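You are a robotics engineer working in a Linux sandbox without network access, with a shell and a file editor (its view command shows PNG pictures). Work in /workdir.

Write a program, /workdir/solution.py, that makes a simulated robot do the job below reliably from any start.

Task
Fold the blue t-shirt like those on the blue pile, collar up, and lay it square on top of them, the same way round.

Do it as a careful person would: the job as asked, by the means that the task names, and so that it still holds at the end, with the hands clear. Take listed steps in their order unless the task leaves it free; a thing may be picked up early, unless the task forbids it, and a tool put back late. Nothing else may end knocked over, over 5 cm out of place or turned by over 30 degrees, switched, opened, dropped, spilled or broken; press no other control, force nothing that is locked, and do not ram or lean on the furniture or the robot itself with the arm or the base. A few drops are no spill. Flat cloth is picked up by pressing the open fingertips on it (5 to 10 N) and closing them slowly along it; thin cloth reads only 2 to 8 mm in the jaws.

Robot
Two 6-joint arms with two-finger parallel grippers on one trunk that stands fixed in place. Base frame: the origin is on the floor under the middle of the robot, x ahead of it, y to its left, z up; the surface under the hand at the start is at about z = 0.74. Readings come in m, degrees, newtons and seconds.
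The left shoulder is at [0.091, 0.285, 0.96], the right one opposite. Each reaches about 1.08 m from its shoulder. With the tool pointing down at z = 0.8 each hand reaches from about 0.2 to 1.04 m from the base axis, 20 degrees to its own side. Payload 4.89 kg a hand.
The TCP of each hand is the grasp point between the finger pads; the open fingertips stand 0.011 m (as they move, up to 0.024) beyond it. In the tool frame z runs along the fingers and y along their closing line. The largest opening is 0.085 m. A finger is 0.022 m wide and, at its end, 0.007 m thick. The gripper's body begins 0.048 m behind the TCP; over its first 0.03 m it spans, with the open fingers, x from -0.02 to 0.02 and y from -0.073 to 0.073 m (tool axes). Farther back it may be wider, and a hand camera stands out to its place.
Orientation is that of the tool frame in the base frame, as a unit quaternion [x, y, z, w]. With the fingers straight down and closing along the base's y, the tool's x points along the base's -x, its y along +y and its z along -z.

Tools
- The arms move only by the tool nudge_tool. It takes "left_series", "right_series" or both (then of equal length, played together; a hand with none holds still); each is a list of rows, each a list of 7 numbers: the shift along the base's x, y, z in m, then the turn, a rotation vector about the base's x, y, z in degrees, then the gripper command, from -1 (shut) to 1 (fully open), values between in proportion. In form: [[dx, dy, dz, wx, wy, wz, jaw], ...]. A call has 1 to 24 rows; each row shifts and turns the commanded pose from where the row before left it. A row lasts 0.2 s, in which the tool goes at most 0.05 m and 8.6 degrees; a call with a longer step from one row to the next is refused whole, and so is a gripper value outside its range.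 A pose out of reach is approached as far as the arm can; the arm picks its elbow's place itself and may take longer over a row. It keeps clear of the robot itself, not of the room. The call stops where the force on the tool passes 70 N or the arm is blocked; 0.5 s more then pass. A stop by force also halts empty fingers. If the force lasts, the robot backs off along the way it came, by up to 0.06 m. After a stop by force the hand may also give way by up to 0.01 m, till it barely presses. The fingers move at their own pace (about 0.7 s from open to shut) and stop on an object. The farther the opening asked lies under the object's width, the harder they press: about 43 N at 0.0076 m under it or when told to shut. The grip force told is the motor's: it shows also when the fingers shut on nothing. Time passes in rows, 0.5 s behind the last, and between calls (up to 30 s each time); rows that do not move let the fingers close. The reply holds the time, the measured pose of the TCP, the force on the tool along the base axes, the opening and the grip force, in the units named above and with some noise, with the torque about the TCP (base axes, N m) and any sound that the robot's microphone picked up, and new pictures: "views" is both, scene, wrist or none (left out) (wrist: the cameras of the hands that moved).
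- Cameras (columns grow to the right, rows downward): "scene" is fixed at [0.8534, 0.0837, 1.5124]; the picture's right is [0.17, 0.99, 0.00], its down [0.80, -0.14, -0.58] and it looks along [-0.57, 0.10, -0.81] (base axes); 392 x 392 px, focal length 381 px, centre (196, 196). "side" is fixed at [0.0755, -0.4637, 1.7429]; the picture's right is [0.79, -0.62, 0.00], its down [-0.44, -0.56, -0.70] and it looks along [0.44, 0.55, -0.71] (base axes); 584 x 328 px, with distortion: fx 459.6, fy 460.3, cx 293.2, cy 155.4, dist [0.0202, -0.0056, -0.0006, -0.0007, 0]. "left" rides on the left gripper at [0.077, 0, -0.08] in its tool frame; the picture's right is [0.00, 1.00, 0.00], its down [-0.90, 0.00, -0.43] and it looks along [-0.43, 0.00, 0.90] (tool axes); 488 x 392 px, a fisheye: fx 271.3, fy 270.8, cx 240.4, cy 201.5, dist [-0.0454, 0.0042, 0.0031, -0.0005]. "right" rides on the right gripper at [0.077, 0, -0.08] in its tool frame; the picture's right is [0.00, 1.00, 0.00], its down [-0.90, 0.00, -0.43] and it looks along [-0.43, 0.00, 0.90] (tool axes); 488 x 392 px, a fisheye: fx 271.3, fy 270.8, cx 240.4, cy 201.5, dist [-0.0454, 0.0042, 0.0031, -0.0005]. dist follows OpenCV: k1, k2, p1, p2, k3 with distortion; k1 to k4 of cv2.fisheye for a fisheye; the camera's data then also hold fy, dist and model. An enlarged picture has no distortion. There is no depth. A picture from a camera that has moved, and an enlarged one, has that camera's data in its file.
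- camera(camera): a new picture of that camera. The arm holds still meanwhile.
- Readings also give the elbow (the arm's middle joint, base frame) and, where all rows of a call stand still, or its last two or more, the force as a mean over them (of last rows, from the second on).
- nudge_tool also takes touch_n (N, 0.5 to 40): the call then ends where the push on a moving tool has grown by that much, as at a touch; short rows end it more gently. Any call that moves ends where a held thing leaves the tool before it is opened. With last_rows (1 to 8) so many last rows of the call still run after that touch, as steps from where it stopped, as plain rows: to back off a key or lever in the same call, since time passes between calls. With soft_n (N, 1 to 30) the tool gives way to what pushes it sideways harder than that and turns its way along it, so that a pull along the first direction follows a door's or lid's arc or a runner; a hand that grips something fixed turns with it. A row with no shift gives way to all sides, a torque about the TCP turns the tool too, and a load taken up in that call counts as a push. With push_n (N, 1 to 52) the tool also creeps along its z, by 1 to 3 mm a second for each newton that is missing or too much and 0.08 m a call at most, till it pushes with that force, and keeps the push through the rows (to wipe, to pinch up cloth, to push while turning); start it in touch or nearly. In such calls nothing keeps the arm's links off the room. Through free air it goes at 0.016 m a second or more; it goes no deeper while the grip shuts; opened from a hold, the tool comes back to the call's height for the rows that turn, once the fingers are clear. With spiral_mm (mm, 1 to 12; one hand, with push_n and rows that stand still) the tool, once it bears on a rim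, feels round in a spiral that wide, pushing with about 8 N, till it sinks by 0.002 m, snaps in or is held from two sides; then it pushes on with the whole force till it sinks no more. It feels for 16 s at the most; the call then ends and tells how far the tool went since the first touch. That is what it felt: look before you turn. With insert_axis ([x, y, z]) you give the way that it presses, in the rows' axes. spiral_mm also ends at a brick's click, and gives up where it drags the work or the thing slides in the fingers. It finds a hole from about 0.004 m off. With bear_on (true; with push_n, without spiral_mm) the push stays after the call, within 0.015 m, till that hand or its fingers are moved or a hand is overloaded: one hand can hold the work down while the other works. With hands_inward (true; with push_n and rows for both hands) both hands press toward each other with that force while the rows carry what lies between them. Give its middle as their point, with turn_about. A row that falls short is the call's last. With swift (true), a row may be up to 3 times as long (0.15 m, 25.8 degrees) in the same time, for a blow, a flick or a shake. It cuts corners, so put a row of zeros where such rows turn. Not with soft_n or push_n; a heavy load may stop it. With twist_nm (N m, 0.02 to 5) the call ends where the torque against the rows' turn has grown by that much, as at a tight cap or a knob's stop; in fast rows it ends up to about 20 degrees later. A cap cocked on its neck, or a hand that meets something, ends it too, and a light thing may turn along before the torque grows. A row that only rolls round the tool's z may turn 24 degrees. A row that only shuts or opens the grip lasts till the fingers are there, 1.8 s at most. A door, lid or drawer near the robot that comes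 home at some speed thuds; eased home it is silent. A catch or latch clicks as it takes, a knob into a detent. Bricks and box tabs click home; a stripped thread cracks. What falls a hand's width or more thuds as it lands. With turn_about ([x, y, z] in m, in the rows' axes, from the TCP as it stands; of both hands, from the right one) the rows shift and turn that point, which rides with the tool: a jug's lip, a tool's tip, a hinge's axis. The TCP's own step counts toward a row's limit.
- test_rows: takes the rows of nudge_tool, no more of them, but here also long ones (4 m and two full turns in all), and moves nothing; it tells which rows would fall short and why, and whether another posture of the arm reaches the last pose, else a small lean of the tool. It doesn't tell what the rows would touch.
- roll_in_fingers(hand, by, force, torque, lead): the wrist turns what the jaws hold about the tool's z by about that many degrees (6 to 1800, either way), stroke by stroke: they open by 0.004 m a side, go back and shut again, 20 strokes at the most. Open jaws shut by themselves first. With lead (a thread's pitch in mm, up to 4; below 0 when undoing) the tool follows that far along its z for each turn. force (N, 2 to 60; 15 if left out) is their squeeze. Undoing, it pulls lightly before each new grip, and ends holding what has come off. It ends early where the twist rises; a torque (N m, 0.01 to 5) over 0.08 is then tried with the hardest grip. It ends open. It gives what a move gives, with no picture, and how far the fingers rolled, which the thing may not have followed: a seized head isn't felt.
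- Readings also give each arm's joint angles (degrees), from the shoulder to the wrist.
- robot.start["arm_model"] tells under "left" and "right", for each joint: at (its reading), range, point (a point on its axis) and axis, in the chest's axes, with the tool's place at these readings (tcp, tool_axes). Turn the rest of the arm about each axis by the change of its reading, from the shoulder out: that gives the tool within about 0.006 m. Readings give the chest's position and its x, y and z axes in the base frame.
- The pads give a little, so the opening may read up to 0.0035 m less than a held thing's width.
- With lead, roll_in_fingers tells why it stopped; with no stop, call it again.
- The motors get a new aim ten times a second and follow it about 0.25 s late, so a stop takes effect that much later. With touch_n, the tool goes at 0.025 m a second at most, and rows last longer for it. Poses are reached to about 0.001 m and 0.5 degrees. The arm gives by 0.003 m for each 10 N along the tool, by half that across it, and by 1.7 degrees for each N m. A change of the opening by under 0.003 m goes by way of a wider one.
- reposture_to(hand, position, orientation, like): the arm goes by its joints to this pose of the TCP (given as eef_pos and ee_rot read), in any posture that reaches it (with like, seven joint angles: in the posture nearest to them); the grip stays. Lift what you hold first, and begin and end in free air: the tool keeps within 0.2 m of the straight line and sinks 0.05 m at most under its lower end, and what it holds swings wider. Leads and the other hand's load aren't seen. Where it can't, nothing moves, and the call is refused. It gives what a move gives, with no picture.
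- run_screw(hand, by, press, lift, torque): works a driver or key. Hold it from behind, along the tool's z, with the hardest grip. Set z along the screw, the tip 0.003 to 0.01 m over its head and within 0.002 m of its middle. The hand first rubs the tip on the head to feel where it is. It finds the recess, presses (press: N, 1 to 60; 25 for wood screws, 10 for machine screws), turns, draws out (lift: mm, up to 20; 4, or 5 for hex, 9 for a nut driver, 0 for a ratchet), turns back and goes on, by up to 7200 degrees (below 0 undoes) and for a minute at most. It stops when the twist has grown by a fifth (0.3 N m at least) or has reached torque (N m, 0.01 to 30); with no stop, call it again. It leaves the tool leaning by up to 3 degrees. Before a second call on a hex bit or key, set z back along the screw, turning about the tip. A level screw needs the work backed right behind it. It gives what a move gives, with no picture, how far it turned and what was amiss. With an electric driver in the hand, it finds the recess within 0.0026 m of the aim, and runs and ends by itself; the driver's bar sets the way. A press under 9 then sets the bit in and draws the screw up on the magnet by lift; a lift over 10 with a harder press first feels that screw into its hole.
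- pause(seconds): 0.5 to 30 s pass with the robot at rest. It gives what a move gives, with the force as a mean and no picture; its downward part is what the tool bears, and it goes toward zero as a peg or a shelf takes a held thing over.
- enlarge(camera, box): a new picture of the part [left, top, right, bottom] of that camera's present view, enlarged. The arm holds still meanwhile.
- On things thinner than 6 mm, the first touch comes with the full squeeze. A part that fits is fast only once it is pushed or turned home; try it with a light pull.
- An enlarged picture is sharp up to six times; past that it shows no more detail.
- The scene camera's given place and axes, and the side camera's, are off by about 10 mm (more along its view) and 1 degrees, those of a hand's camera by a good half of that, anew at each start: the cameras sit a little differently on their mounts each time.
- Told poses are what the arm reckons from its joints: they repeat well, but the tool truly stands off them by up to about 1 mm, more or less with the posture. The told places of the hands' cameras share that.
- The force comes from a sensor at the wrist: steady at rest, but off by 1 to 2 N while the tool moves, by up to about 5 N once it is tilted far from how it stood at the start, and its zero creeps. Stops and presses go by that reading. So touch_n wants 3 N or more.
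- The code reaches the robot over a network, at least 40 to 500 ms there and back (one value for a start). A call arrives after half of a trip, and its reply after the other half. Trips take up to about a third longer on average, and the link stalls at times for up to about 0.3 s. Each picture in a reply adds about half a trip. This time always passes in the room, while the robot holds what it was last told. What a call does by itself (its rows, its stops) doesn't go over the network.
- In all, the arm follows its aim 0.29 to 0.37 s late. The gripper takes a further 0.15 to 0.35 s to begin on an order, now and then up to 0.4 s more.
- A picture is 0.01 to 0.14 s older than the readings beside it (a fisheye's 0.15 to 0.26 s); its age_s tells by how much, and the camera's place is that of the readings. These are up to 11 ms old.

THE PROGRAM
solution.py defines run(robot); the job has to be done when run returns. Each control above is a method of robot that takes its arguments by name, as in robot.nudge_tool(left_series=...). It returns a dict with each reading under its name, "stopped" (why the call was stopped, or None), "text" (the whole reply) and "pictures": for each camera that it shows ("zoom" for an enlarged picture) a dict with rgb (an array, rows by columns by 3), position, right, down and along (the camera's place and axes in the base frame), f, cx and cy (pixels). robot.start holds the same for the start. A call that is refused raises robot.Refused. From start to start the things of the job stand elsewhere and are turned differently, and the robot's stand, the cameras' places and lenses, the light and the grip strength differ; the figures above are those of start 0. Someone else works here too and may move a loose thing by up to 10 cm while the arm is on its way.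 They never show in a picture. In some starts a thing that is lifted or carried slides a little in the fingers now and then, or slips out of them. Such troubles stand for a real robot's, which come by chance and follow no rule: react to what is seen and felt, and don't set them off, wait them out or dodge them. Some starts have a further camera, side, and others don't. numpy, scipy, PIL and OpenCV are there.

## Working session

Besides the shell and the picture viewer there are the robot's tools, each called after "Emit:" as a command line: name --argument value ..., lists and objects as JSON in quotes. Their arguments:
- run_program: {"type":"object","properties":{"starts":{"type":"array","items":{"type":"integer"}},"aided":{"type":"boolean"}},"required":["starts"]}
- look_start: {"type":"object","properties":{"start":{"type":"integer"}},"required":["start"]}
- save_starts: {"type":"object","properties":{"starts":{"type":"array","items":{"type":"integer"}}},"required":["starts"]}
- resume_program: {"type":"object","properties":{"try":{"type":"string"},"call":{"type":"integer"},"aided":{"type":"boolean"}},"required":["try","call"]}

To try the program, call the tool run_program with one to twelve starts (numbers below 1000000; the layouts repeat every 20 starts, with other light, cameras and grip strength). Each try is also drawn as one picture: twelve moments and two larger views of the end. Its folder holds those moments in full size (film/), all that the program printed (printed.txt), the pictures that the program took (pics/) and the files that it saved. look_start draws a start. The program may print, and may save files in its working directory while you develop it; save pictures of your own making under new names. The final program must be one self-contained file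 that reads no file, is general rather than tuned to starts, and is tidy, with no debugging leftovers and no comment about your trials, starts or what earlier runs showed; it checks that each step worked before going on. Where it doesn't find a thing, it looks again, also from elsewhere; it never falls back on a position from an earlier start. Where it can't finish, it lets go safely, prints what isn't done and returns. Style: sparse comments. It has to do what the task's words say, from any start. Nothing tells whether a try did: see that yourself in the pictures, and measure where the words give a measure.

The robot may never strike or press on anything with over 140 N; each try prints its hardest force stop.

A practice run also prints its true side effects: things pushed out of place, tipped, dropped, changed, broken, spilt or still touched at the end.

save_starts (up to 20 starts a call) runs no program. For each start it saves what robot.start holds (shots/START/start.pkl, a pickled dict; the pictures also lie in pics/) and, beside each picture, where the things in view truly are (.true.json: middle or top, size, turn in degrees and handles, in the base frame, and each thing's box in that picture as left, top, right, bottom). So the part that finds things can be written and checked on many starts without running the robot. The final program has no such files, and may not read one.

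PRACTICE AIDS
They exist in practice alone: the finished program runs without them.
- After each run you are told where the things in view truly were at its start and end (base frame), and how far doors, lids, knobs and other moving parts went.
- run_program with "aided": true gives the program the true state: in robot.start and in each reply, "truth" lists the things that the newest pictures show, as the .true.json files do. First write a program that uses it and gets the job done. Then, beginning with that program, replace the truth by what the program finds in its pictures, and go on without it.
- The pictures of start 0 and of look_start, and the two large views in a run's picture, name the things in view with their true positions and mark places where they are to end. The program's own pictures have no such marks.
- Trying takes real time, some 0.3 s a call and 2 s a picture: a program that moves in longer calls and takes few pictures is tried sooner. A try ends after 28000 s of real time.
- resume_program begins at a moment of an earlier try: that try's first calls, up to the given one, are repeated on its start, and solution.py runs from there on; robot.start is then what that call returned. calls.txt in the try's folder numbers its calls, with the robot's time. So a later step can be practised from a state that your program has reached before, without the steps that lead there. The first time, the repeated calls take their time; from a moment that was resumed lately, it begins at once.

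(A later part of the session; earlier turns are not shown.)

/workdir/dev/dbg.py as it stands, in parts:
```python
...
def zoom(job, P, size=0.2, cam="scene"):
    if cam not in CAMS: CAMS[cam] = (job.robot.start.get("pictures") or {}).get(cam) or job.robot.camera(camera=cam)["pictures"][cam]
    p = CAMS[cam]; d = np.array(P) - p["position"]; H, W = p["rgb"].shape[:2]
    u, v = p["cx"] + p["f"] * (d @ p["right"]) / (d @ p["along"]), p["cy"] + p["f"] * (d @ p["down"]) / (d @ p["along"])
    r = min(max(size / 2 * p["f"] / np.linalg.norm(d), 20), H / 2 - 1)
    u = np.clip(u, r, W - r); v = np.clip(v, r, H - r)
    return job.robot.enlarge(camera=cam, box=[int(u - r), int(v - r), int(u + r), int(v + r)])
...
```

```bash
cd /workdir; cut -c1-250 runs/030_start11/log.txt; python3 - <<'E'
import cv2,glob,numpy as np
fs=sorted(glob.glob('runs/030_start11/pics/*zoom.png'))
cv2.imwrite('my/s.png',np.hstack([cv2.imread(f) for f in fs]))
E
ls runs | wc -l; grep -l "cannot go on" runs/*/log.txt runs/*/printed.txt
```

```text
time: 161.6
left_eef_pos: [0.4307, 0.5005, 0.8293]
left_ee_rot: [0.083, 0.97, 0.2, -0.106]
left_wrist_force: [2.5, -9.6, 0.5]
left_torque: [-0.5, -0.1, -0.05]
left_finger_gap: 0.0071
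left_grip_force: 21.5
left_joint angles: [-16.4, 10.0, 0.0, 136.5, 143.3, 116.1, -25.6]
left_elbow: [0.133, 0.4339, 1.379]
right_eef_pos: [0.4785, 0.3577, 0.8242]
right_ee_rot: [-0.358, 0.842, 0.402, -0.014]
right_wrist_force: [-3.1, 8.6, 0.1]
right_torque: [0.3, -0.01, -0.05]
right_finger_gap: 0.0069
right_grip_force: 19.4
right_joint angles: [41.5, 58.3, 0.0, 66.8, 142.2, 45.0, 2.6]
right_elbow: [0.3259, -0.1751, 1.1841]
left joints allow a turn about the tool's z of: [150.0, -200.0]
right joints allow a turn about the tool's z of: [170.0, -170.0]
chest position: [-0.0, 0.0001, 0.96]
chest axes: [[1.0, 0.0, -0.0001], [0.0, 1.0, 0.0], [0.0001, 0.0, 1.0]]
[163.6|938] n3 l:[0.427, 0.51, 0.808][-10, 10, -24] F[-9.9, 0.9] g7.1/21 r:[0.471, 0.374, 0.808][46, 20, -43] F[9.2, 0.8] g6.9/20 
[165.0|955] n3 l:[0.427, 0.51, 0.808][-10, 10, -24] F[-9.9, 0.9] g7.1/21 r:[0.471, 0.374, 0.808][46, 20, -43] F[9.0, 0.4] g6.9/20 
[166.5|968] n3 l:[0.427, 0.51, 0.808][-10, 10, -24] F[-9.7, 0.9] g7.1/21 r:[0.471, 0.374, 0.808][46, 20, -43] F[8.8, 0.5] g6.9/20 
[168.4|987] n5 l:[0.43, 0.529, 0.81][-10, 10, -25] F[0.3, -0.3] g35.1/0 r:[0.474, 0.37, 0.808][46, 20, -43] F[-0.7, 1.2] g6.4/20 
88
runs/029_start11/log.txt
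runs/029_start11/printed.txt
```

View /workdir/my/s.png

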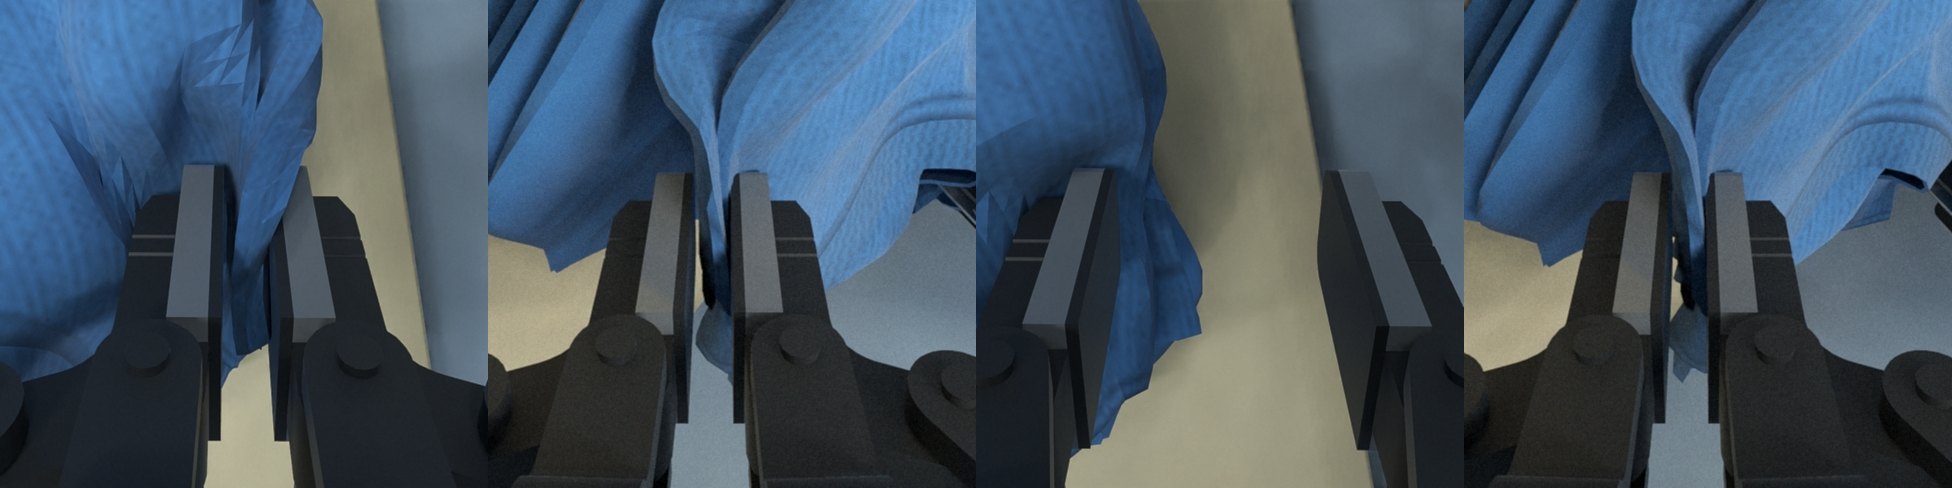

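```bash
cd /workdir; ls; wc -l src/*.py; cat src/a_head.py src/c_arms.py
```

```text
__pycache__
dev
my
old
pics
runs
shots
solution.py
src
start0
   65 src/a_head.py
  317 src/b_vision.py
  195 src/c_arms.py
  369 src/d_job.py
  946 total
"""Folds a t-shirt that lies face down and lays it, collar up, on its pile.

Both sides are folded in and the hem is brought up to the shoulders. The packet is spun round,
lifted by its collar end, turned over onto the pile and smoothed. Only the hand cameras are used.
"""
import re
from contextlib import suppress
from itertools import product

import cv2
import numpy as np
from scipy import ndimage
from scipy.optimize import least_squares
from scipy.spatial import cKDTree
from scipy.spatial.transform import Rotation as Rot

HANDS = ("left", "right")
SIDE = {"left": 1, "right": -1}
UP = np.array([0.0, 0.0, 1.0])
TABLE_Z = 0.74
TIP = 0.024  # shut fingertips beyond the TCP
OPEN = 0.085
FINGER = 0.007
ATTEMPTS = 4
TOLERANCE = 0.025
SLANT = 62  # between the packet's long axis and the pinches that carry it
SKEW = 5.5  # the unlike leans of the hands turn the packet between them by this much
LEANS = [*product([(x, y) for y in (10, 0, -8, -16, -24, -30) for x in (10, 25, -10)], [(20, -43), (0, -52), (-20, -52)]),
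         *product([(25, -24), (40, -24), (40, -30)], [(30, -38), (38, -36)])]
STROKES = [(0.036, 0, 0.045), (0.036, 0, 0.055), (0.076, -1, 0.06), (0.076, 1, 0.06)]
SPLAYS = [{"left": a, "right": b} for a, b in sorted(product((0, -5, 5, -10), (0, 5, 10)), key=np.linalg.norm)]


class GiveUp(Exception):
    pass


class Stopped(Exception):
    pass


def unit(deg):
    return np.array([np.cos(np.radians(deg)), np.sin(np.radians(deg))])


def heading(v):
    return float(np.degrees(np.arctan2(v[1], v[0])))


def wrap(deg, period=360.0):
    return (deg + period / 2) % period - period / 2


class Frame:
    """Plane coordinates: u runs toward the collar, v to its left."""

    def __init__(self, origin, yaw):
        self.origin, self.yaw = np.asarray(origin, float), yaw
        self.axes = np.array([unit(yaw), unit(yaw + 90)])

    def local(self, xy):
        return (np.asarray(xy)[..., :2] - self.origin) @ self.axes.T

    def world(self, uv):
        return np.asarray(uv) @ self.axes + self.origin


# ---------------------------------------------------------------- moving
# A pose is [x, y, z of the shut fingertips, yaw, lean toward +x, lean toward +y, opening].

def pose(xy, z, yaw=0.0, lean=(0.0, 0.0), gap=OPEN):
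    return np.array([xy[0], xy[1], z, yaw, lean[0], lean[1], gap], float)


def changed(p, shift=(0.0, 0.0), rise=0.0, gap=None):
    return pose(p[:2] + shift, p[2] + rise, p[3], p[4:6], p[6] if gap is None else gap)


def rotation(p):
    lean = Rot.from_rotvec([-p[5], p[4], 0], degrees=True)
    return lean * Rot.from_euler("z", p[3], degrees=True) * Rot.from_quat([0, 1, 0, 0])


def posed(tip, rot, gap):
    back = -rot.apply(UP)
    lean = heading([back[2], np.hypot(*back[:2])]) * unit(heading(back))
    yaw = -(rotation(pose([0, 0], 0, 0, lean)).inv() * rot).as_rotvec(degrees=True)[2]
    return pose(tip, tip[2], yaw, lean, gap)


def fingertip(p, toward, thickness=0.0):
    """The inner edge of the fingertip on that side, seen from the pose's point."""
    rot, half = rotation(p), max(p[6], thickness) / 2
    side = np.sign(rot.apply([0, 1, 0])[:2] @ toward)
    return rot.apply([0, side * half, np.sqrt(0.0572 ** 2 - (half - 0.006) ** 2) - 0.0572])


def on_finger(p, toward, thickness=0.0):
    """The pose that has the fingertip on that side at p's point."""
    return np.append(p[:3] - fingertip(p, toward, thickness), p[3:])


def between(a, b, count):
    return list(np.linspace(a, b, count + 1)[1:])


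def arm_shape(hand, p):
    """Spheres (x, y, z, radius) along the arm in that pose, or None if it is out of reach."""
    side, tip = SIDE[hand], p[:3]
    base = np.array([0.06, 0.42 * side, 0.96])
    x, y, z = rotation(p).as_matrix().T
    wrist = tip - 0.266 * z
    radius = np.linalg.norm((wrist - base)[:2])
    if radius < 0.2:
        return None
    pan = heading(wrist - base) + side * np.degrees(np.arcsin(0.134 / radius))
    ahead, left = np.append(unit(pan), 0), np.append(unit(pan + 90), 0)
    inward = -side * left
    link = np.cross(z, left)
    joint = wrist - 0.1 * link / np.linalg.norm(link)
    forearm = joint - 0.127 * inward
    out, rise = (forearm - base) @ ahead, forearm[2] - base[2]
    span = np.hypot(out, rise)
    if not 0.16 < span < 0.808:
        return None
    slope = np.arctan2(rise, out) + np.arccos((0.425 ** 2 + span ** 2 - 0.392 ** 2) / (2 * 0.425 * span))
    elbow = base + 0.425 * (np.cos(slope) * ahead + np.sin(slope) * UP)
    parts = [(base + 0.04 * inward, base + 0.158 * inward, 0.06), (base + 0.138 * inward, elbow + 0.138 * inward, 0.05),
             (elbow, elbow + 0.147 * inward, 0.055), (elbow, forearm, 0.04), (forearm - 0.02 * inward, joint, 0.04),
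             (joint, wrist, 0.045), (wrist - 0.02 * z, tip - 0.12 * z, 0.04),
             (tip - 0.085 * z - 0.05 * y, tip - 0.085 * z + 0.05 * y, 0.022),
             (tip - 0.104 * z + 0.077 * x, tip - 0.14 * z + 0.05 * x, 0.022), (tip - 0.01 * z, tip - 0.08 * z, 0.015)]
    return np.vstack([np.linspace([*a, r], [*b, r], 9) for a, b, r in parts])


def arm_gap(a, b):
    return (np.linalg.norm(a[:, None, :3] - b[:, :3], axis=2) - a[:, 3:] - b[:, 3]).min()


def room_gap(shape, limits):
    """Distance to the table, to its far and left ends and to the robot's stand."""
    moving = shape[18:]
    stand = np.hypot(np.maximum(moving[:, 0] - 0.17, 0), np.maximum(moving[:, 2] - 0.80, 0))
    wrist = shape[27:54, 2].min() - TABLE_Z - 0.072
    return min(wrist, (np.minimum((limits - moving[:, :2]).min(1), stand - 0.01) - moving[:, 3]).min())


class Arms:
    REST = {"left": pose([0.50, 0.28], 1.02), "right": pose([0.45, -0.18], 1.02)}

    def __init__(self, robot):
        self.robot, self.state = robot, robot.start
        self.gap = {hand: OPEN for hand in HANDS}
        self.limits = np.array([np.inf, np.inf])

    def tool(self, hand):
        return np.array(self.state[hand + "_eef_pos"]), Rot.from_quat(self.state[hand + "_ee_rot"])

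    def pose(self, hand):
        tcp, rot = self.tool(hand)
        return posed(tcp + TIP * rot.apply(UP), rot, self.gap[hand])

    def holding(self, hands):
        return all(self.state[hand + "_finger_gap"] > 0.0012 for hand in hands)

    def push(self, hand):
        return self.state[hand + "_wrist_force"][2]

    def clearance(self, poses):
        """The least room that the arms have in these poses; negative if they cannot be taken."""
        shapes = [arm_shape(hand, p) for hand, p in poses.items()]
        if any(shape is None for shape in shapes):
            return -1.0
        gaps = [room_gap(shape, self.limits) for shape in shapes]
        return min(gaps + [arm_gap(*shapes) - 0.025] if len(shapes) == 2 else gaps)

    def path_clearance(self, paths):
        return min(self.clearance(dict(zip(paths, poses))) for poses in zip(*paths.values()))

    def roomiest(self, plans, poses):
        """The first plan whose poses leave the arms room, or else the one that comes nearest to it."""
        tried = []
        for plan in plans:
            tried.append((self.path_clearance(poses(plan)), plan))
            if tried[-1][0] > 0.002:
                break
        room, plan = max(tried, key=lambda entry: entry[0])
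        if room < -0.02:
            raise GiveUp("the arms have no room")
        return plan

    def follow(self, paths, step=0.04, loaded=False, **options):
        """Runs through lists of poses, one list for each hand that moves."""
        dense = {hand: [self.pose(hand)] for hand in paths}
        for goals in zip(*paths.values()):
            deltas = [goal - dense[hand][-1] for hand, goal in zip(paths, goals)]
            count = max(max(np.linalg.norm(d[:3]) / step, np.linalg.norm(d[3:6]) / 7.0) for d in deltas)
            for hand, goal in zip(paths, goals):
                dense[hand] += between(dense[hand][-1], goal, max(1, int(np.ceil(count))))
        rows = {hand: [self.row(a, b) for a, b in zip(poses, poses[1:])] for hand, poses in dense.items()}
        total = len(next(iter(rows.values())))
        for first in range(0, total, 24):
            try:
                self.send({hand: r[first:first + 24] for hand, r in rows.items()}, **options)
            except Stopped as stop:
                # Cloth that comes off an open finger also stops a call.
                freed = re.search(r"row (\d+).*left the tool", str(stop))
                if loaded or not freed:
                    raise
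                done = min(first + int(freed[1]), total)
                return self.follow({hand: poses[done:] for hand, poses in dense.items()}, step, **options)
            for hand in paths:
                miss = (self.pose(hand) - dense[hand][min(first + 24, total)])[:2 if options else 3]
                if np.linalg.norm(miss) > 0.012:
                    raise Stopped(f"the {hand} hand fell short of its goal")

    def carry(self, paths):
        """Follows the paths with cloth in the jaws; tells whether it arrived in all of them."""
        try:
            self.follow(paths, 0.035, loaded=True)
        except Stopped:
            return False
        return self.holding(paths)

    def way_back(self, paths):
        misses = sum(np.linalg.norm((path - self.pose(hand))[:, :3], axis=1) for hand, path in paths.items())
        return {hand: path[misses.argmin()::-1] for hand, path in paths.items()}

    @staticmethod
    def row(a, b):
        ra, rb = rotation(a), rotation(b)
        shift = b[:3] - a[:3] - TIP * (rb.apply(UP) - ra.apply(UP))
        return [*shift, *(rb * ra.inv()).as_rotvec(degrees=True), np.clip(2 * b[6] / OPEN - 1, -1, 1)]

    def send(self, rows, **options):
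        series = {hand + "_series": np.array(r, float).tolist() for hand, r in rows.items()}
        self.state = self.robot.nudge_tool(**series, **options)
        self.gap.update({hand: (r[-1][6] + 1) * OPEN / 2 for hand, r in rows.items()})
        if self.state["stopped"]:
            raise Stopped(self.state["stopped"])

    def hold(self, hands, count, **options):
        self.send({hand: [[0] * 6 + [2 * self.gap[hand] / OPEN - 1]] * count for hand in hands}, **options)

    def travel(self, goals):
        """Takes the empty hands to these poses, above all that is on the table and clear of each other."""
        now = {hand: self.pose(hand) for hand in HANDS}
        goals = {**now, **goals}

        def high(poses):
            return {hand: changed(p, rise=max(0, TABLE_Z + 0.12 - p[2])) for hand, p in poses.items()}

        a, b = high(now), high(goals)
        for via in ([], [{**a, "left": b["left"]}], [{**a, "right": b["right"]}], [self.REST],
                    [{**a, "right": self.REST["right"]}, {**b, "right": self.REST["right"]}]):
            stops = [a, *via, b]
            paths = {hand: [p for s, t in zip(stops, stops[1:]) for p in between(s[hand], t[hand], 8)] for hand in HANDS}
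            if self.path_clearance(paths) > min(0, self.clearance(a), self.clearance(b)) - 0.003:
                return self.follow({hand: [stop[hand] for stop in stops + [goals]] for hand in HANDS})
        raise GiveUp("the arms have no clear way")
```

```bash
cd /workdir; cat src/d_job.py
```

```text
# ---------------------------------------------------------------- planning
# A plan gives each hand its grip and the poses that lift the cloth, lay it down and leave it.

class Grip:
    """A pinch at an edge: the inner finger stays at `spot`, the outer one comes in along `out`."""

    def __init__(self, edge, out, bite, yaw, splay=0.0, margin=0.009, thickness=0.0015):
        self.out, self.gap, self.thickness = out, bite + margin, thickness
        self.spot = edge - bite * out
        self.yaw = yaw + wrap(heading(out) - 90 - yaw, 180)
        self.lean = splay * unit(self.yaw)

    def pose(self, height, share=1.0):
        """The inner fingertip is at that height, the outer one lower by the cloth's thickness."""
        gap = share * self.gap
        lean = self.lean + self.out * heading([max(gap, 0.02), self.thickness])
        return on_finger(pose(self.spot, TABLE_Z + height, self.yaw, lean, gap), -self.out, self.thickness)

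    def turn_over(self, start, end, height, lean):
        span = end - start
        yaw = self.yaw + 2 * wrap(heading(span) - 90 - self.yaw, 180)
        first = pose(start, TABLE_Z + 0.004, self.yaw, self.lean, 0)
        last = pose(end, TABLE_Z + height, yaw, lean * unit(heading(span)), 0)
        rises = 0.37 * np.linalg.norm(span) * np.sin(np.linspace(0, np.pi, 15)[1:]) ** 1.2
        arc = [changed(p, rise=rise) for p, rise in zip(between(first, last, 14), rises)]
        away = unit(2 * heading(span) - heading(-self.out))
        return self, [changed(first, rise=0.005)] + arc[:7], arc[7:], release(last, span, away)


def release(last, toward, away):
    """Opens with the finger on that side at rest and strokes the freed edge down."""
    free = on_finger(changed(last, gap=0.04), toward)
    return between(last, free, 3) + [free, changed(free, 0.02 * away, 0.008), changed(free, 0.03 * away, 0.05)]


def loose_corners(shirt, side, width):
    """For each hand the corner that still lies outside, its outward direction, the bite and the fold line."""
    cuff, hem = shirt.corners(side)
    corners = {"left": (cuff, 82, 0.035, width / 2 + 0.005), "right": (hem, 125, 0.04, width / 2)}
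    return {hand: (corner, out, min(bite, 0.55 * (corner[1] - line)), line)
            for hand, (corner, out, bite, line) in corners.items() if corner[1] > line + 0.03}


def side_plans(shirt, side, corners):
    frame, mirror = shirt.frame, np.array([1, side])
    for splays, lean in product(SPLAYS, (34, 24, 14)):
        plan = {}
        for hand, (corner, out, bite, line) in corners.items():
            grip = Grip(frame.world(corner * mirror), unit(frame.yaw + side * out), bite, 0, splays[hand])
            u, v = frame.local(grip.spot) * mirror
            plan[hand] = grip.turn_over(grip.spot, frame.world([u, side * (2 * line - v + 0.005)]), 0.026, lean)
        yield plan


def hem_plans(strip, shoulder):
    """The strip is first drawn toward the robot, to leave the hands room at its far end."""
    frame = strip.frame
    u, v = frame.local(strip.points).T
    slack = frame.world([u.min(), 0])[0] - 0.25
    for lean, pull, splay in product((32, 22, 12), (slack, slack + 0.04, slack - 0.04), (3, 6)):
        plan, back = {}, -max(pull, 0) * frame.axes[0]
        for hand, side in SIDE.items():
            across = np.polyval(strip.edge(side), u.min()) - side * 0.02
            hem = frame.world([u[abs(v - across) < 0.011].min(), across])
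            grip = Grip(hem, -frame.axes[0], 0.03, -90 * side, -splay, 0.012, 0.003)
            end = frame.world([u.max() - shoulder - 0.034, across])
            plan[hand] = grip.turn_over(grip.spot + back, end + back, 0.034, lean)
        yield plan


def stack_plans(packet, pile, top):
    """The packet is lifted by its collar end and laid, folded end first and held taut, on the pile."""
    source = Frame(packet.frame.world([-packet.length / 2, 0]), wrap(packet.frame.yaw - 180))
    target = Frame(pile.frame.world([-0.001, -0.004]), pile.frame.yaw + SKEW)
    reach = -source.local(packet.points)[:, 0].min() - 0.066
    high, low = top + reach + 0.04, top + 0.024

    def plan(hand, lean):
        side = SIDE[hand]
        v = -np.polyval(packet.edge(-side), packet.length / 2) - side * 0.036
        lane = Frame(source.world([-reach, v]), source.yaw + side * (180 - SLANT))
        along, across = lane.local(packet.points).T
        bite = along[abs(across) < 0.014].max()
        grip = Grip(lane.world([bite, 0]), lane.axes[0], bite, -side * (90 + SLANT), 0, 0.012, 0.0075)

        lift = [grip.pose(0.008, 0)]
        for a in range(15, 91, 15):
            turn = Rot.from_euler("zyz", [side * SLANT, a - 180, source.yaw], degrees=True)
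            xy = source.world([-reach * unit(a)[0] ** 1.3, v + side * 0.01 * a / 90])
            rot = turn * rotation(pose([0, 0], 0, -90 * side, (180 - a, 0)))
            lift.append(posed([*xy, TABLE_Z + 0.004 + reach * unit(a)[1]], rot, 0))
        hang = changed(lift[-1], rise=high - lift[-1][2])
        yaw = target.yaw + side * (SLANT - 90)
        above = pose(target.world([-packet.length / 2, v + side * 0.017 - 0.006]), high, yaw, lean, 0)
        last = pose(target.world([reach - packet.length / 2, v + side * 0.017]), low, yaw, lean, 0)
        turned = np.append(0.7 * hang[:3] + 0.3 * above[:3], above[3:])
        lift += [hang] + between(hang, turned, 4) + between(turned, above, 3)
        lay = list(np.linspace(changed(above, rise=-0.05), last, 6))

        free = on_finger(changed(last, rise=-0.003, gap=0.035), lean)
        clear = changed(free, 0.04 * unit(target.yaw + side * SLANT), 0.004)
        clear[5] -= 8 * (hand == "left")
        leave = between(last, free, 3) + [free, free, clear]
        # One hand lets go after the other, or the taut packet would spring aside.
        leave = leave + [clear] * 6 if hand == "left" else [last] * 6 + leave
        return grip, lift, lay, leave + [changed(clear, rise=0.05)]

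    for leans in LEANS:
        yield {hand: plan(hand, lean) for hand, lean in zip(HANDS, leans)}


def spread_plans(pile, top):
    """Strokes in which the fingertips part: evenly on the collar, and toward each side on the chest."""
    frame = pile.frame

    def at(below_collar, side, height, gap, lean):
        middle = frame.world([pile.length / 2 - below_collar, side * (gap / 2 - 0.016)])
        p = pose(middle, top + height, frame.yaw, lean * frame.axes[0], gap)
        return (on_finger(p, frame.axes[1]) + on_finger(p, -frame.axes[1])) / 2

    for strokes, lean in product((STROKES, STROKES[:-1]), (0, -10, 10, -20, -30)):
        path = []
        for below_collar, side, gap in strokes:
            steps = [(0.05, gap)] * 3 + [(0, g) for g in (gap, *np.linspace(gap, OPEN, 6), OPEN, OPEN)] + [(0.05, OPEN)]
            path += [at(below_collar, side, *step, lean) for step in steps]
        yield {"left": path}


# ---------------------------------------------------------------- the job

class Job:
    def __init__(self, robot):
        self.robot, self.arms = robot, Arms(robot)
        self.mounts = {hand: np.zeros(6) for hand in HANDS}
        self.shirt = self.packet = self.pile = self.pile_top = None

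    def look(self, hands=HANDS):
        pictures = {hand: self.robot.camera(camera=hand)["pictures"][hand] for hand in hands}
        return [View(hand, pic, self.arms.tool(hand), self.mounts) for hand, pic in pictures.items()]

    def survey(self):
        """Calibrates the hand cameras and finds the shirt, the pile and the table's ends."""
        flat = TABLE_Z + 0.002
        for ahead, up in ((0.0, 0.0), (0.08, 0.06), (-0.04, 0.1)):
            views = []
            for left, right in ((pose([0.42, 0.34], 1.12, 0, (8, -3)), pose([0.42, -0.12], 1.12, 0, (8, -5))),
                                (pose([0.56, 0.27], 1.04, -75), pose([0.56, -0.12], 1.04, 75)),
                                (pose([0.62, 0.22], 1.0, 0, (25, -12)), pose([0.62, -0.04], 1.0, 0, (25, -12)))):
                self.arms.travel({"left": changed(left, (ahead, 0), up), "right": changed(right, (ahead, 0), up)})
                views += self.look()
            shirt, pile = split_pile(cloth_map(views, flat))
            if shirt is None or calibrate(views, grow(shirt, 15) & ~grow(pile, 20), flat) > 0.004:
                continue
            shirt, pile = split_pile(cloth_map(views, flat))
            if shirt is None:
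                continue
            self.arms.limits = table_limits(views)
            self.shirt, self.pile = Shirt(shirt), Box(pile, 0)
            level = surface_height(views, grow(pile, 15))
            if level and self.shirt.asymmetry < 0.008:
                self.pile_top = level + 0.008
                return self.find_pile()
        raise GiveUp("no open shirt and pile were found")

    def find_pile(self):
        arms = self.arms
        for up in (0.2, 0.2, 0.26, 0.32):
            before = self.pile.frame.origin
            places = (pose(before + [0.02, -aside], self.pile_top + up, 0, (18, -lean))
                      for aside, lean in product((0.01, 0.06, 0.12), (5, 12, 20, 28)))
            arms.travel({**Arms.REST, "left": arms.roomiest(places, lambda p: {"left": [p]})})
            view, = self.look(["left"])
            mask = cloth_map([view], self.pile_top - 0.016)
            prints = view.sample(view.yellow, GRID, self.pile_top) > 0.5
            cores = [core for core in blobs(shrink(mask, 0.04 / CELL)) if (core & prints).any()]
            if cores:
                mask = blobs(mask & grow(cores[0], 0.058 / CELL))[0]
                self.pile = Box(mask, heading(GRID[mask].mean(0) - GRID[mask & prints].mean(0)))
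                if np.linalg.norm(self.pile.frame.origin - before) < 0.04:
                    return
        raise GiveUp("the pile could not be measured")

    def find_cloth(self, centre, length, height):
        """Looks from both sides at the piece of cloth that was last about `centre`."""
        z, ahead = (1.08, -0.02) if length > 0.3 else (0.98, 0.02)
        x = max(centre[0] + ahead, 0.38)
        for up in (0.0, 0.1):
            self.arms.travel({hand: pose([x, centre[1] + 0.115 * SIDE[hand]], z + up, 0, (8, 0)) for hand in HANDS})
            mask = cloth_map(self.look(), TABLE_Z + height)
            cores = blobs(shrink(mask, 0.04 / CELL))
            places = cKDTree([centre, self.pile.frame.origin])
            own = [core for core in cores if places.query(GRID[core].mean(0))[1] == 0]
            if own:
                near = ndimage.distance_transform_edt(~own[0])
                for other in (ndimage.distance_transform_edt(~core) for core in cores if core is not own[0]):
                    mask &= (other > near) | (other > 0.06 / CELL)
                return next(piece for piece in blobs(mask) if (piece & own[0]).any())
        raise GiveUp("the shirt was lost from sight")

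    def find_shirt(self, side, shift=(0.0, 0.0)):
        shirt = self.shirt
        shirt.follow(self.find_cloth(shirt.frame.world([shirt.length / 2, 0]) + shift, shirt.length, 0.004), side)

    def find_packet(self, centre):
        mask = self.find_cloth(centre, self.pile.length, 0.012)
        self.packet = packet = Box(mask, Box(mask, 0).collar_yaw())
        misses = packet.length - self.pile.length, packet.width - self.pile.width, packet.overhang
        return max(np.abs(misses)) < 1.4 * TOLERANCE

    def in_place(self, mask, hands):
        """Whether the cloth below these hands still lies where it was seen."""
        for view in self.look(hands):
            distance = np.linalg.norm(GRID - view.tool[0][:2], axis=2)
            extra = surplus(view, mask, TABLE_Z + 0.004) & ~grow(self.pile.mask, 0.04 / CELL)
            if area(missing(view, mask, TABLE_Z + 0.004) & (distance < 0.2) | extra & (distance < 0.07)) > 3e-4:
                return False
        return True

    def pile_in_place(self):
        view, = self.look(["right"])
        core = shrink(self.pile.mask, 3)
        return all(area(missing(view, core, z)) < 3e-4 for z in (TABLE_Z + 0.01, self.pile_top - 0.012))

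    def press(self, hands, force):
        for _ in range(4):
            self.arms.hold(hands, 5, push_n=force)
            if all(self.arms.push(hand) > 0.6 * force for hand in hands):
                return

    def drag(self, hand, start, force, mask, shift=(0.0, 0.0), turn=0.0):
        """Slides and spins cloth on the table under two fingertips."""
        arms = self.arms
        arms.travel({**Arms.REST, hand: changed(start, rise=0.08)})
        if self.in_place(mask, [hand]):
            arms.follow({hand: [start]})
            self.press([hand], force)
            end = changed(arms.pose(hand), shift)
            end[3] += turn
            arms.follow({hand: [end]}, 0.01, push_n=force)
            arms.follow({hand: [changed(arms.pose(hand), rise=0.06)]}, 0.02)

    def pinch(self, grips):
        arms, paths = self.arms, {}
        arms.follow({hand: [grip.pose(0.009 + grip.thickness)] for hand, grip in grips.items()})
        self.press(grips, 6.5)
        for hand, grip in grips.items():
            height = arms.pose(hand)[2] - grip.pose(0)[2]
            paths[hand] = [grip.pose(height, share / 6) for share in (5, 4, 3, 2, 1, 0, 0)]
        arms.follow(paths, push_n=6.5)
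        return arms.holding(grips)

    def lay_over(self, plans, mask, ready=lambda: True):
        """Carries out the first plan that has room. Cloth that does not come up well is put back."""
        arms = self.arms
        plan = arms.roomiest(plans, lambda plan: {hand: [grip.pose(0.12), grip.pose(0.0)] + lift[::2] + lay + leave[-2:]
                                                  for hand, (grip, lift, lay, leave) in plan.items()})
        grips, lifts, lays, leaves = (dict(zip(plan, part)) for part in zip(*plan.values()))
        arms.travel({**Arms.REST, **{hand: grip.pose(0.07) for hand, grip in grips.items()}})
        if not self.in_place(mask, grips):
            return False
        if not (self.pinch(grips) and arms.carry(lifts) and ready()):
            arms.carry(arms.way_back(lifts))
            arms.follow({hand: lifts[hand][:1] + release(lifts[hand][0], -grip.out, grip.out)
                         for hand, grip in grips.items()}, 0.02)
            return False
        if not arms.carry(lays):
            if arms.holding(grips):
                raise GiveUp("an arm was blocked")
            arms.carry({hand: lay[-1:] for hand, lay in lays.items()})
        arms.follow(leaves, 0.02)
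        return True

    def make_room(self, spare=0.0):
        """Draws the shirt to where the hands reach it and have space, if it is not there."""
        shirt = self.shirt
        too_near = 0.26 + 0.8 * max(shirt.frame.origin[1] - 0.07, 0) - GRID[shirt.mask][:, 0].min()
        too_far = shirt.frame.world(shirt.corners(-1)[0] * [1, -1]) @ [1, -0.8] - 0.89
        ahead = too_near if too_near > 0 else -max(too_far, 0)
        shift = np.array([ahead if abs(ahead) > 0.025 - spare else 0.0, 0.0])
        aside = 0.05 - np.linalg.norm(self.pile.points - shirt.frame.world(shirt.corners(1)[0]) - shift, axis=1).min()
        shift[1] = -aside if aside > 0.025 - spare else 0.0
        if shift.any():
            line = GRID[shirt.mask].mean(0) + np.arange(0, 0.3, CELL)[:, None] * unit(heading(shift))
            spot = line[lookup(shrink(shirt.mask, 0.035 / CELL), line)][-1]
            start = pose(spot, TABLE_Z + 0.008, wrap(heading(shift), 180), gap=0.07)
            hand = max(HANDS, key=lambda hand: self.arms.clearance({**Arms.REST, hand: start}))
            self.drag(hand, start, 3.5, shirt.mask, shift)
            self.find_shirt(1, shift)

    def fold_side(self, side):
        shirt = self.shirt
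        for _ in range(ATTEMPTS):
            self.make_room()
            corners = loose_corners(shirt, side, self.pile.width)
            if corners:
                self.lay_over(side_plans(shirt, side, corners), shirt.mask)
                self.find_shirt(-side)
            if not loose_corners(shirt, side, self.pile.width):
                return
        raise GiveUp("a side does not stay folded in")

    def fold_hem(self):
        shirt = self.shirt
        for _ in range(ATTEMPTS):
            strip = Box(shirt.mask, shirt.frame.yaw)
            if strip.length < 0.85 * shirt.length or abs(strip.width - self.pile.width) > 1.4 * TOLERANCE:
                raise GiveUp("the shirt does not lie as an even strip")
            folded = self.lay_over(hem_plans(strip, shirt.shoulder(strip.width / 2)), strip.mask)
            hands = np.mean([self.arms.pose(hand)[:2] for hand in HANDS], axis=0)
            if folded and self.find_packet(hands - 0.2 * shirt.length * strip.frame.axes[0]):
                return
            self.find_shirt(1)
        raise GiveUp("the hem could not be brought up")

    def stack(self):
        for _ in range(ATTEMPTS + 1):
            packet = self.packet
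            centre, turn = packet.frame.origin, wrap(180 - packet.frame.yaw)
            if abs(turn) > 12:
                self.drag("right", pose(centre, TABLE_Z + 0.016, -turn / 2), 4.0, packet.mask, turn=turn + 4 * np.sign(turn))
            else:
                self.find_pile()
                if self.lay_over(stack_plans(packet, self.pile, self.pile_top), packet.mask, self.pile_in_place):
                    return
            if not self.find_packet(centre):
                raise GiveUp("the packet has come undone")
        raise GiveUp("the packet could not be carried")

    def smooth(self):
        strokes = self.arms.roomiest(spread_plans(self.pile, self.pile_top), lambda plan: plan)
        self.arms.travel({**Arms.REST, "left": strokes["left"][0]})
        self.arms.follow(strokes, 0.02)

    def inspect(self):
        below = self.pile
        self.pile_top += 0.02
        self.find_pile()
        out = abs(below.frame.local(self.pile.points)) - [below.length / 2, below.width / 2]
        if out.max() > below.overhang + TOLERANCE:
            raise GiveUp(f"the shirt stands {out.max():.3f} m over the pile's edge")

    def withdraw(self):
        arms = self.arms
        arms.follow({hand: [changed(arms.pose(hand), rise=0.01, gap=max(arms.gap[hand], 0.03))] * 4 for hand in HANDS})
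        arms.travel(Arms.REST)


def run(robot):
    job = Job(robot)
    steps = [("find the shirt and the pile", job.survey),
             ("make room", lambda: job.make_room(0.01)),
             ("fold in the first side", lambda: job.fold_side(-1)),
             ("fold in the second side", lambda: job.fold_side(1)),
             ("fold the hem up", job.fold_hem),
             ("lay the shirt on the pile", job.stack),
             ("smooth it", job.smooth),
             ("see it lie square", job.inspect)]
    troubles = GiveUp, Stopped, robot.Refused
    try:
        while steps:
            steps[0][1]()
            steps.pop(0)
        print("The shirt lies folded on the pile.")
    except troubles as trouble:
        print(f"Stopped: {trouble}. Not done: {', '.join(name for name, _ in steps)}.")
    with suppress(*troubles):
        job.withdraw()
```

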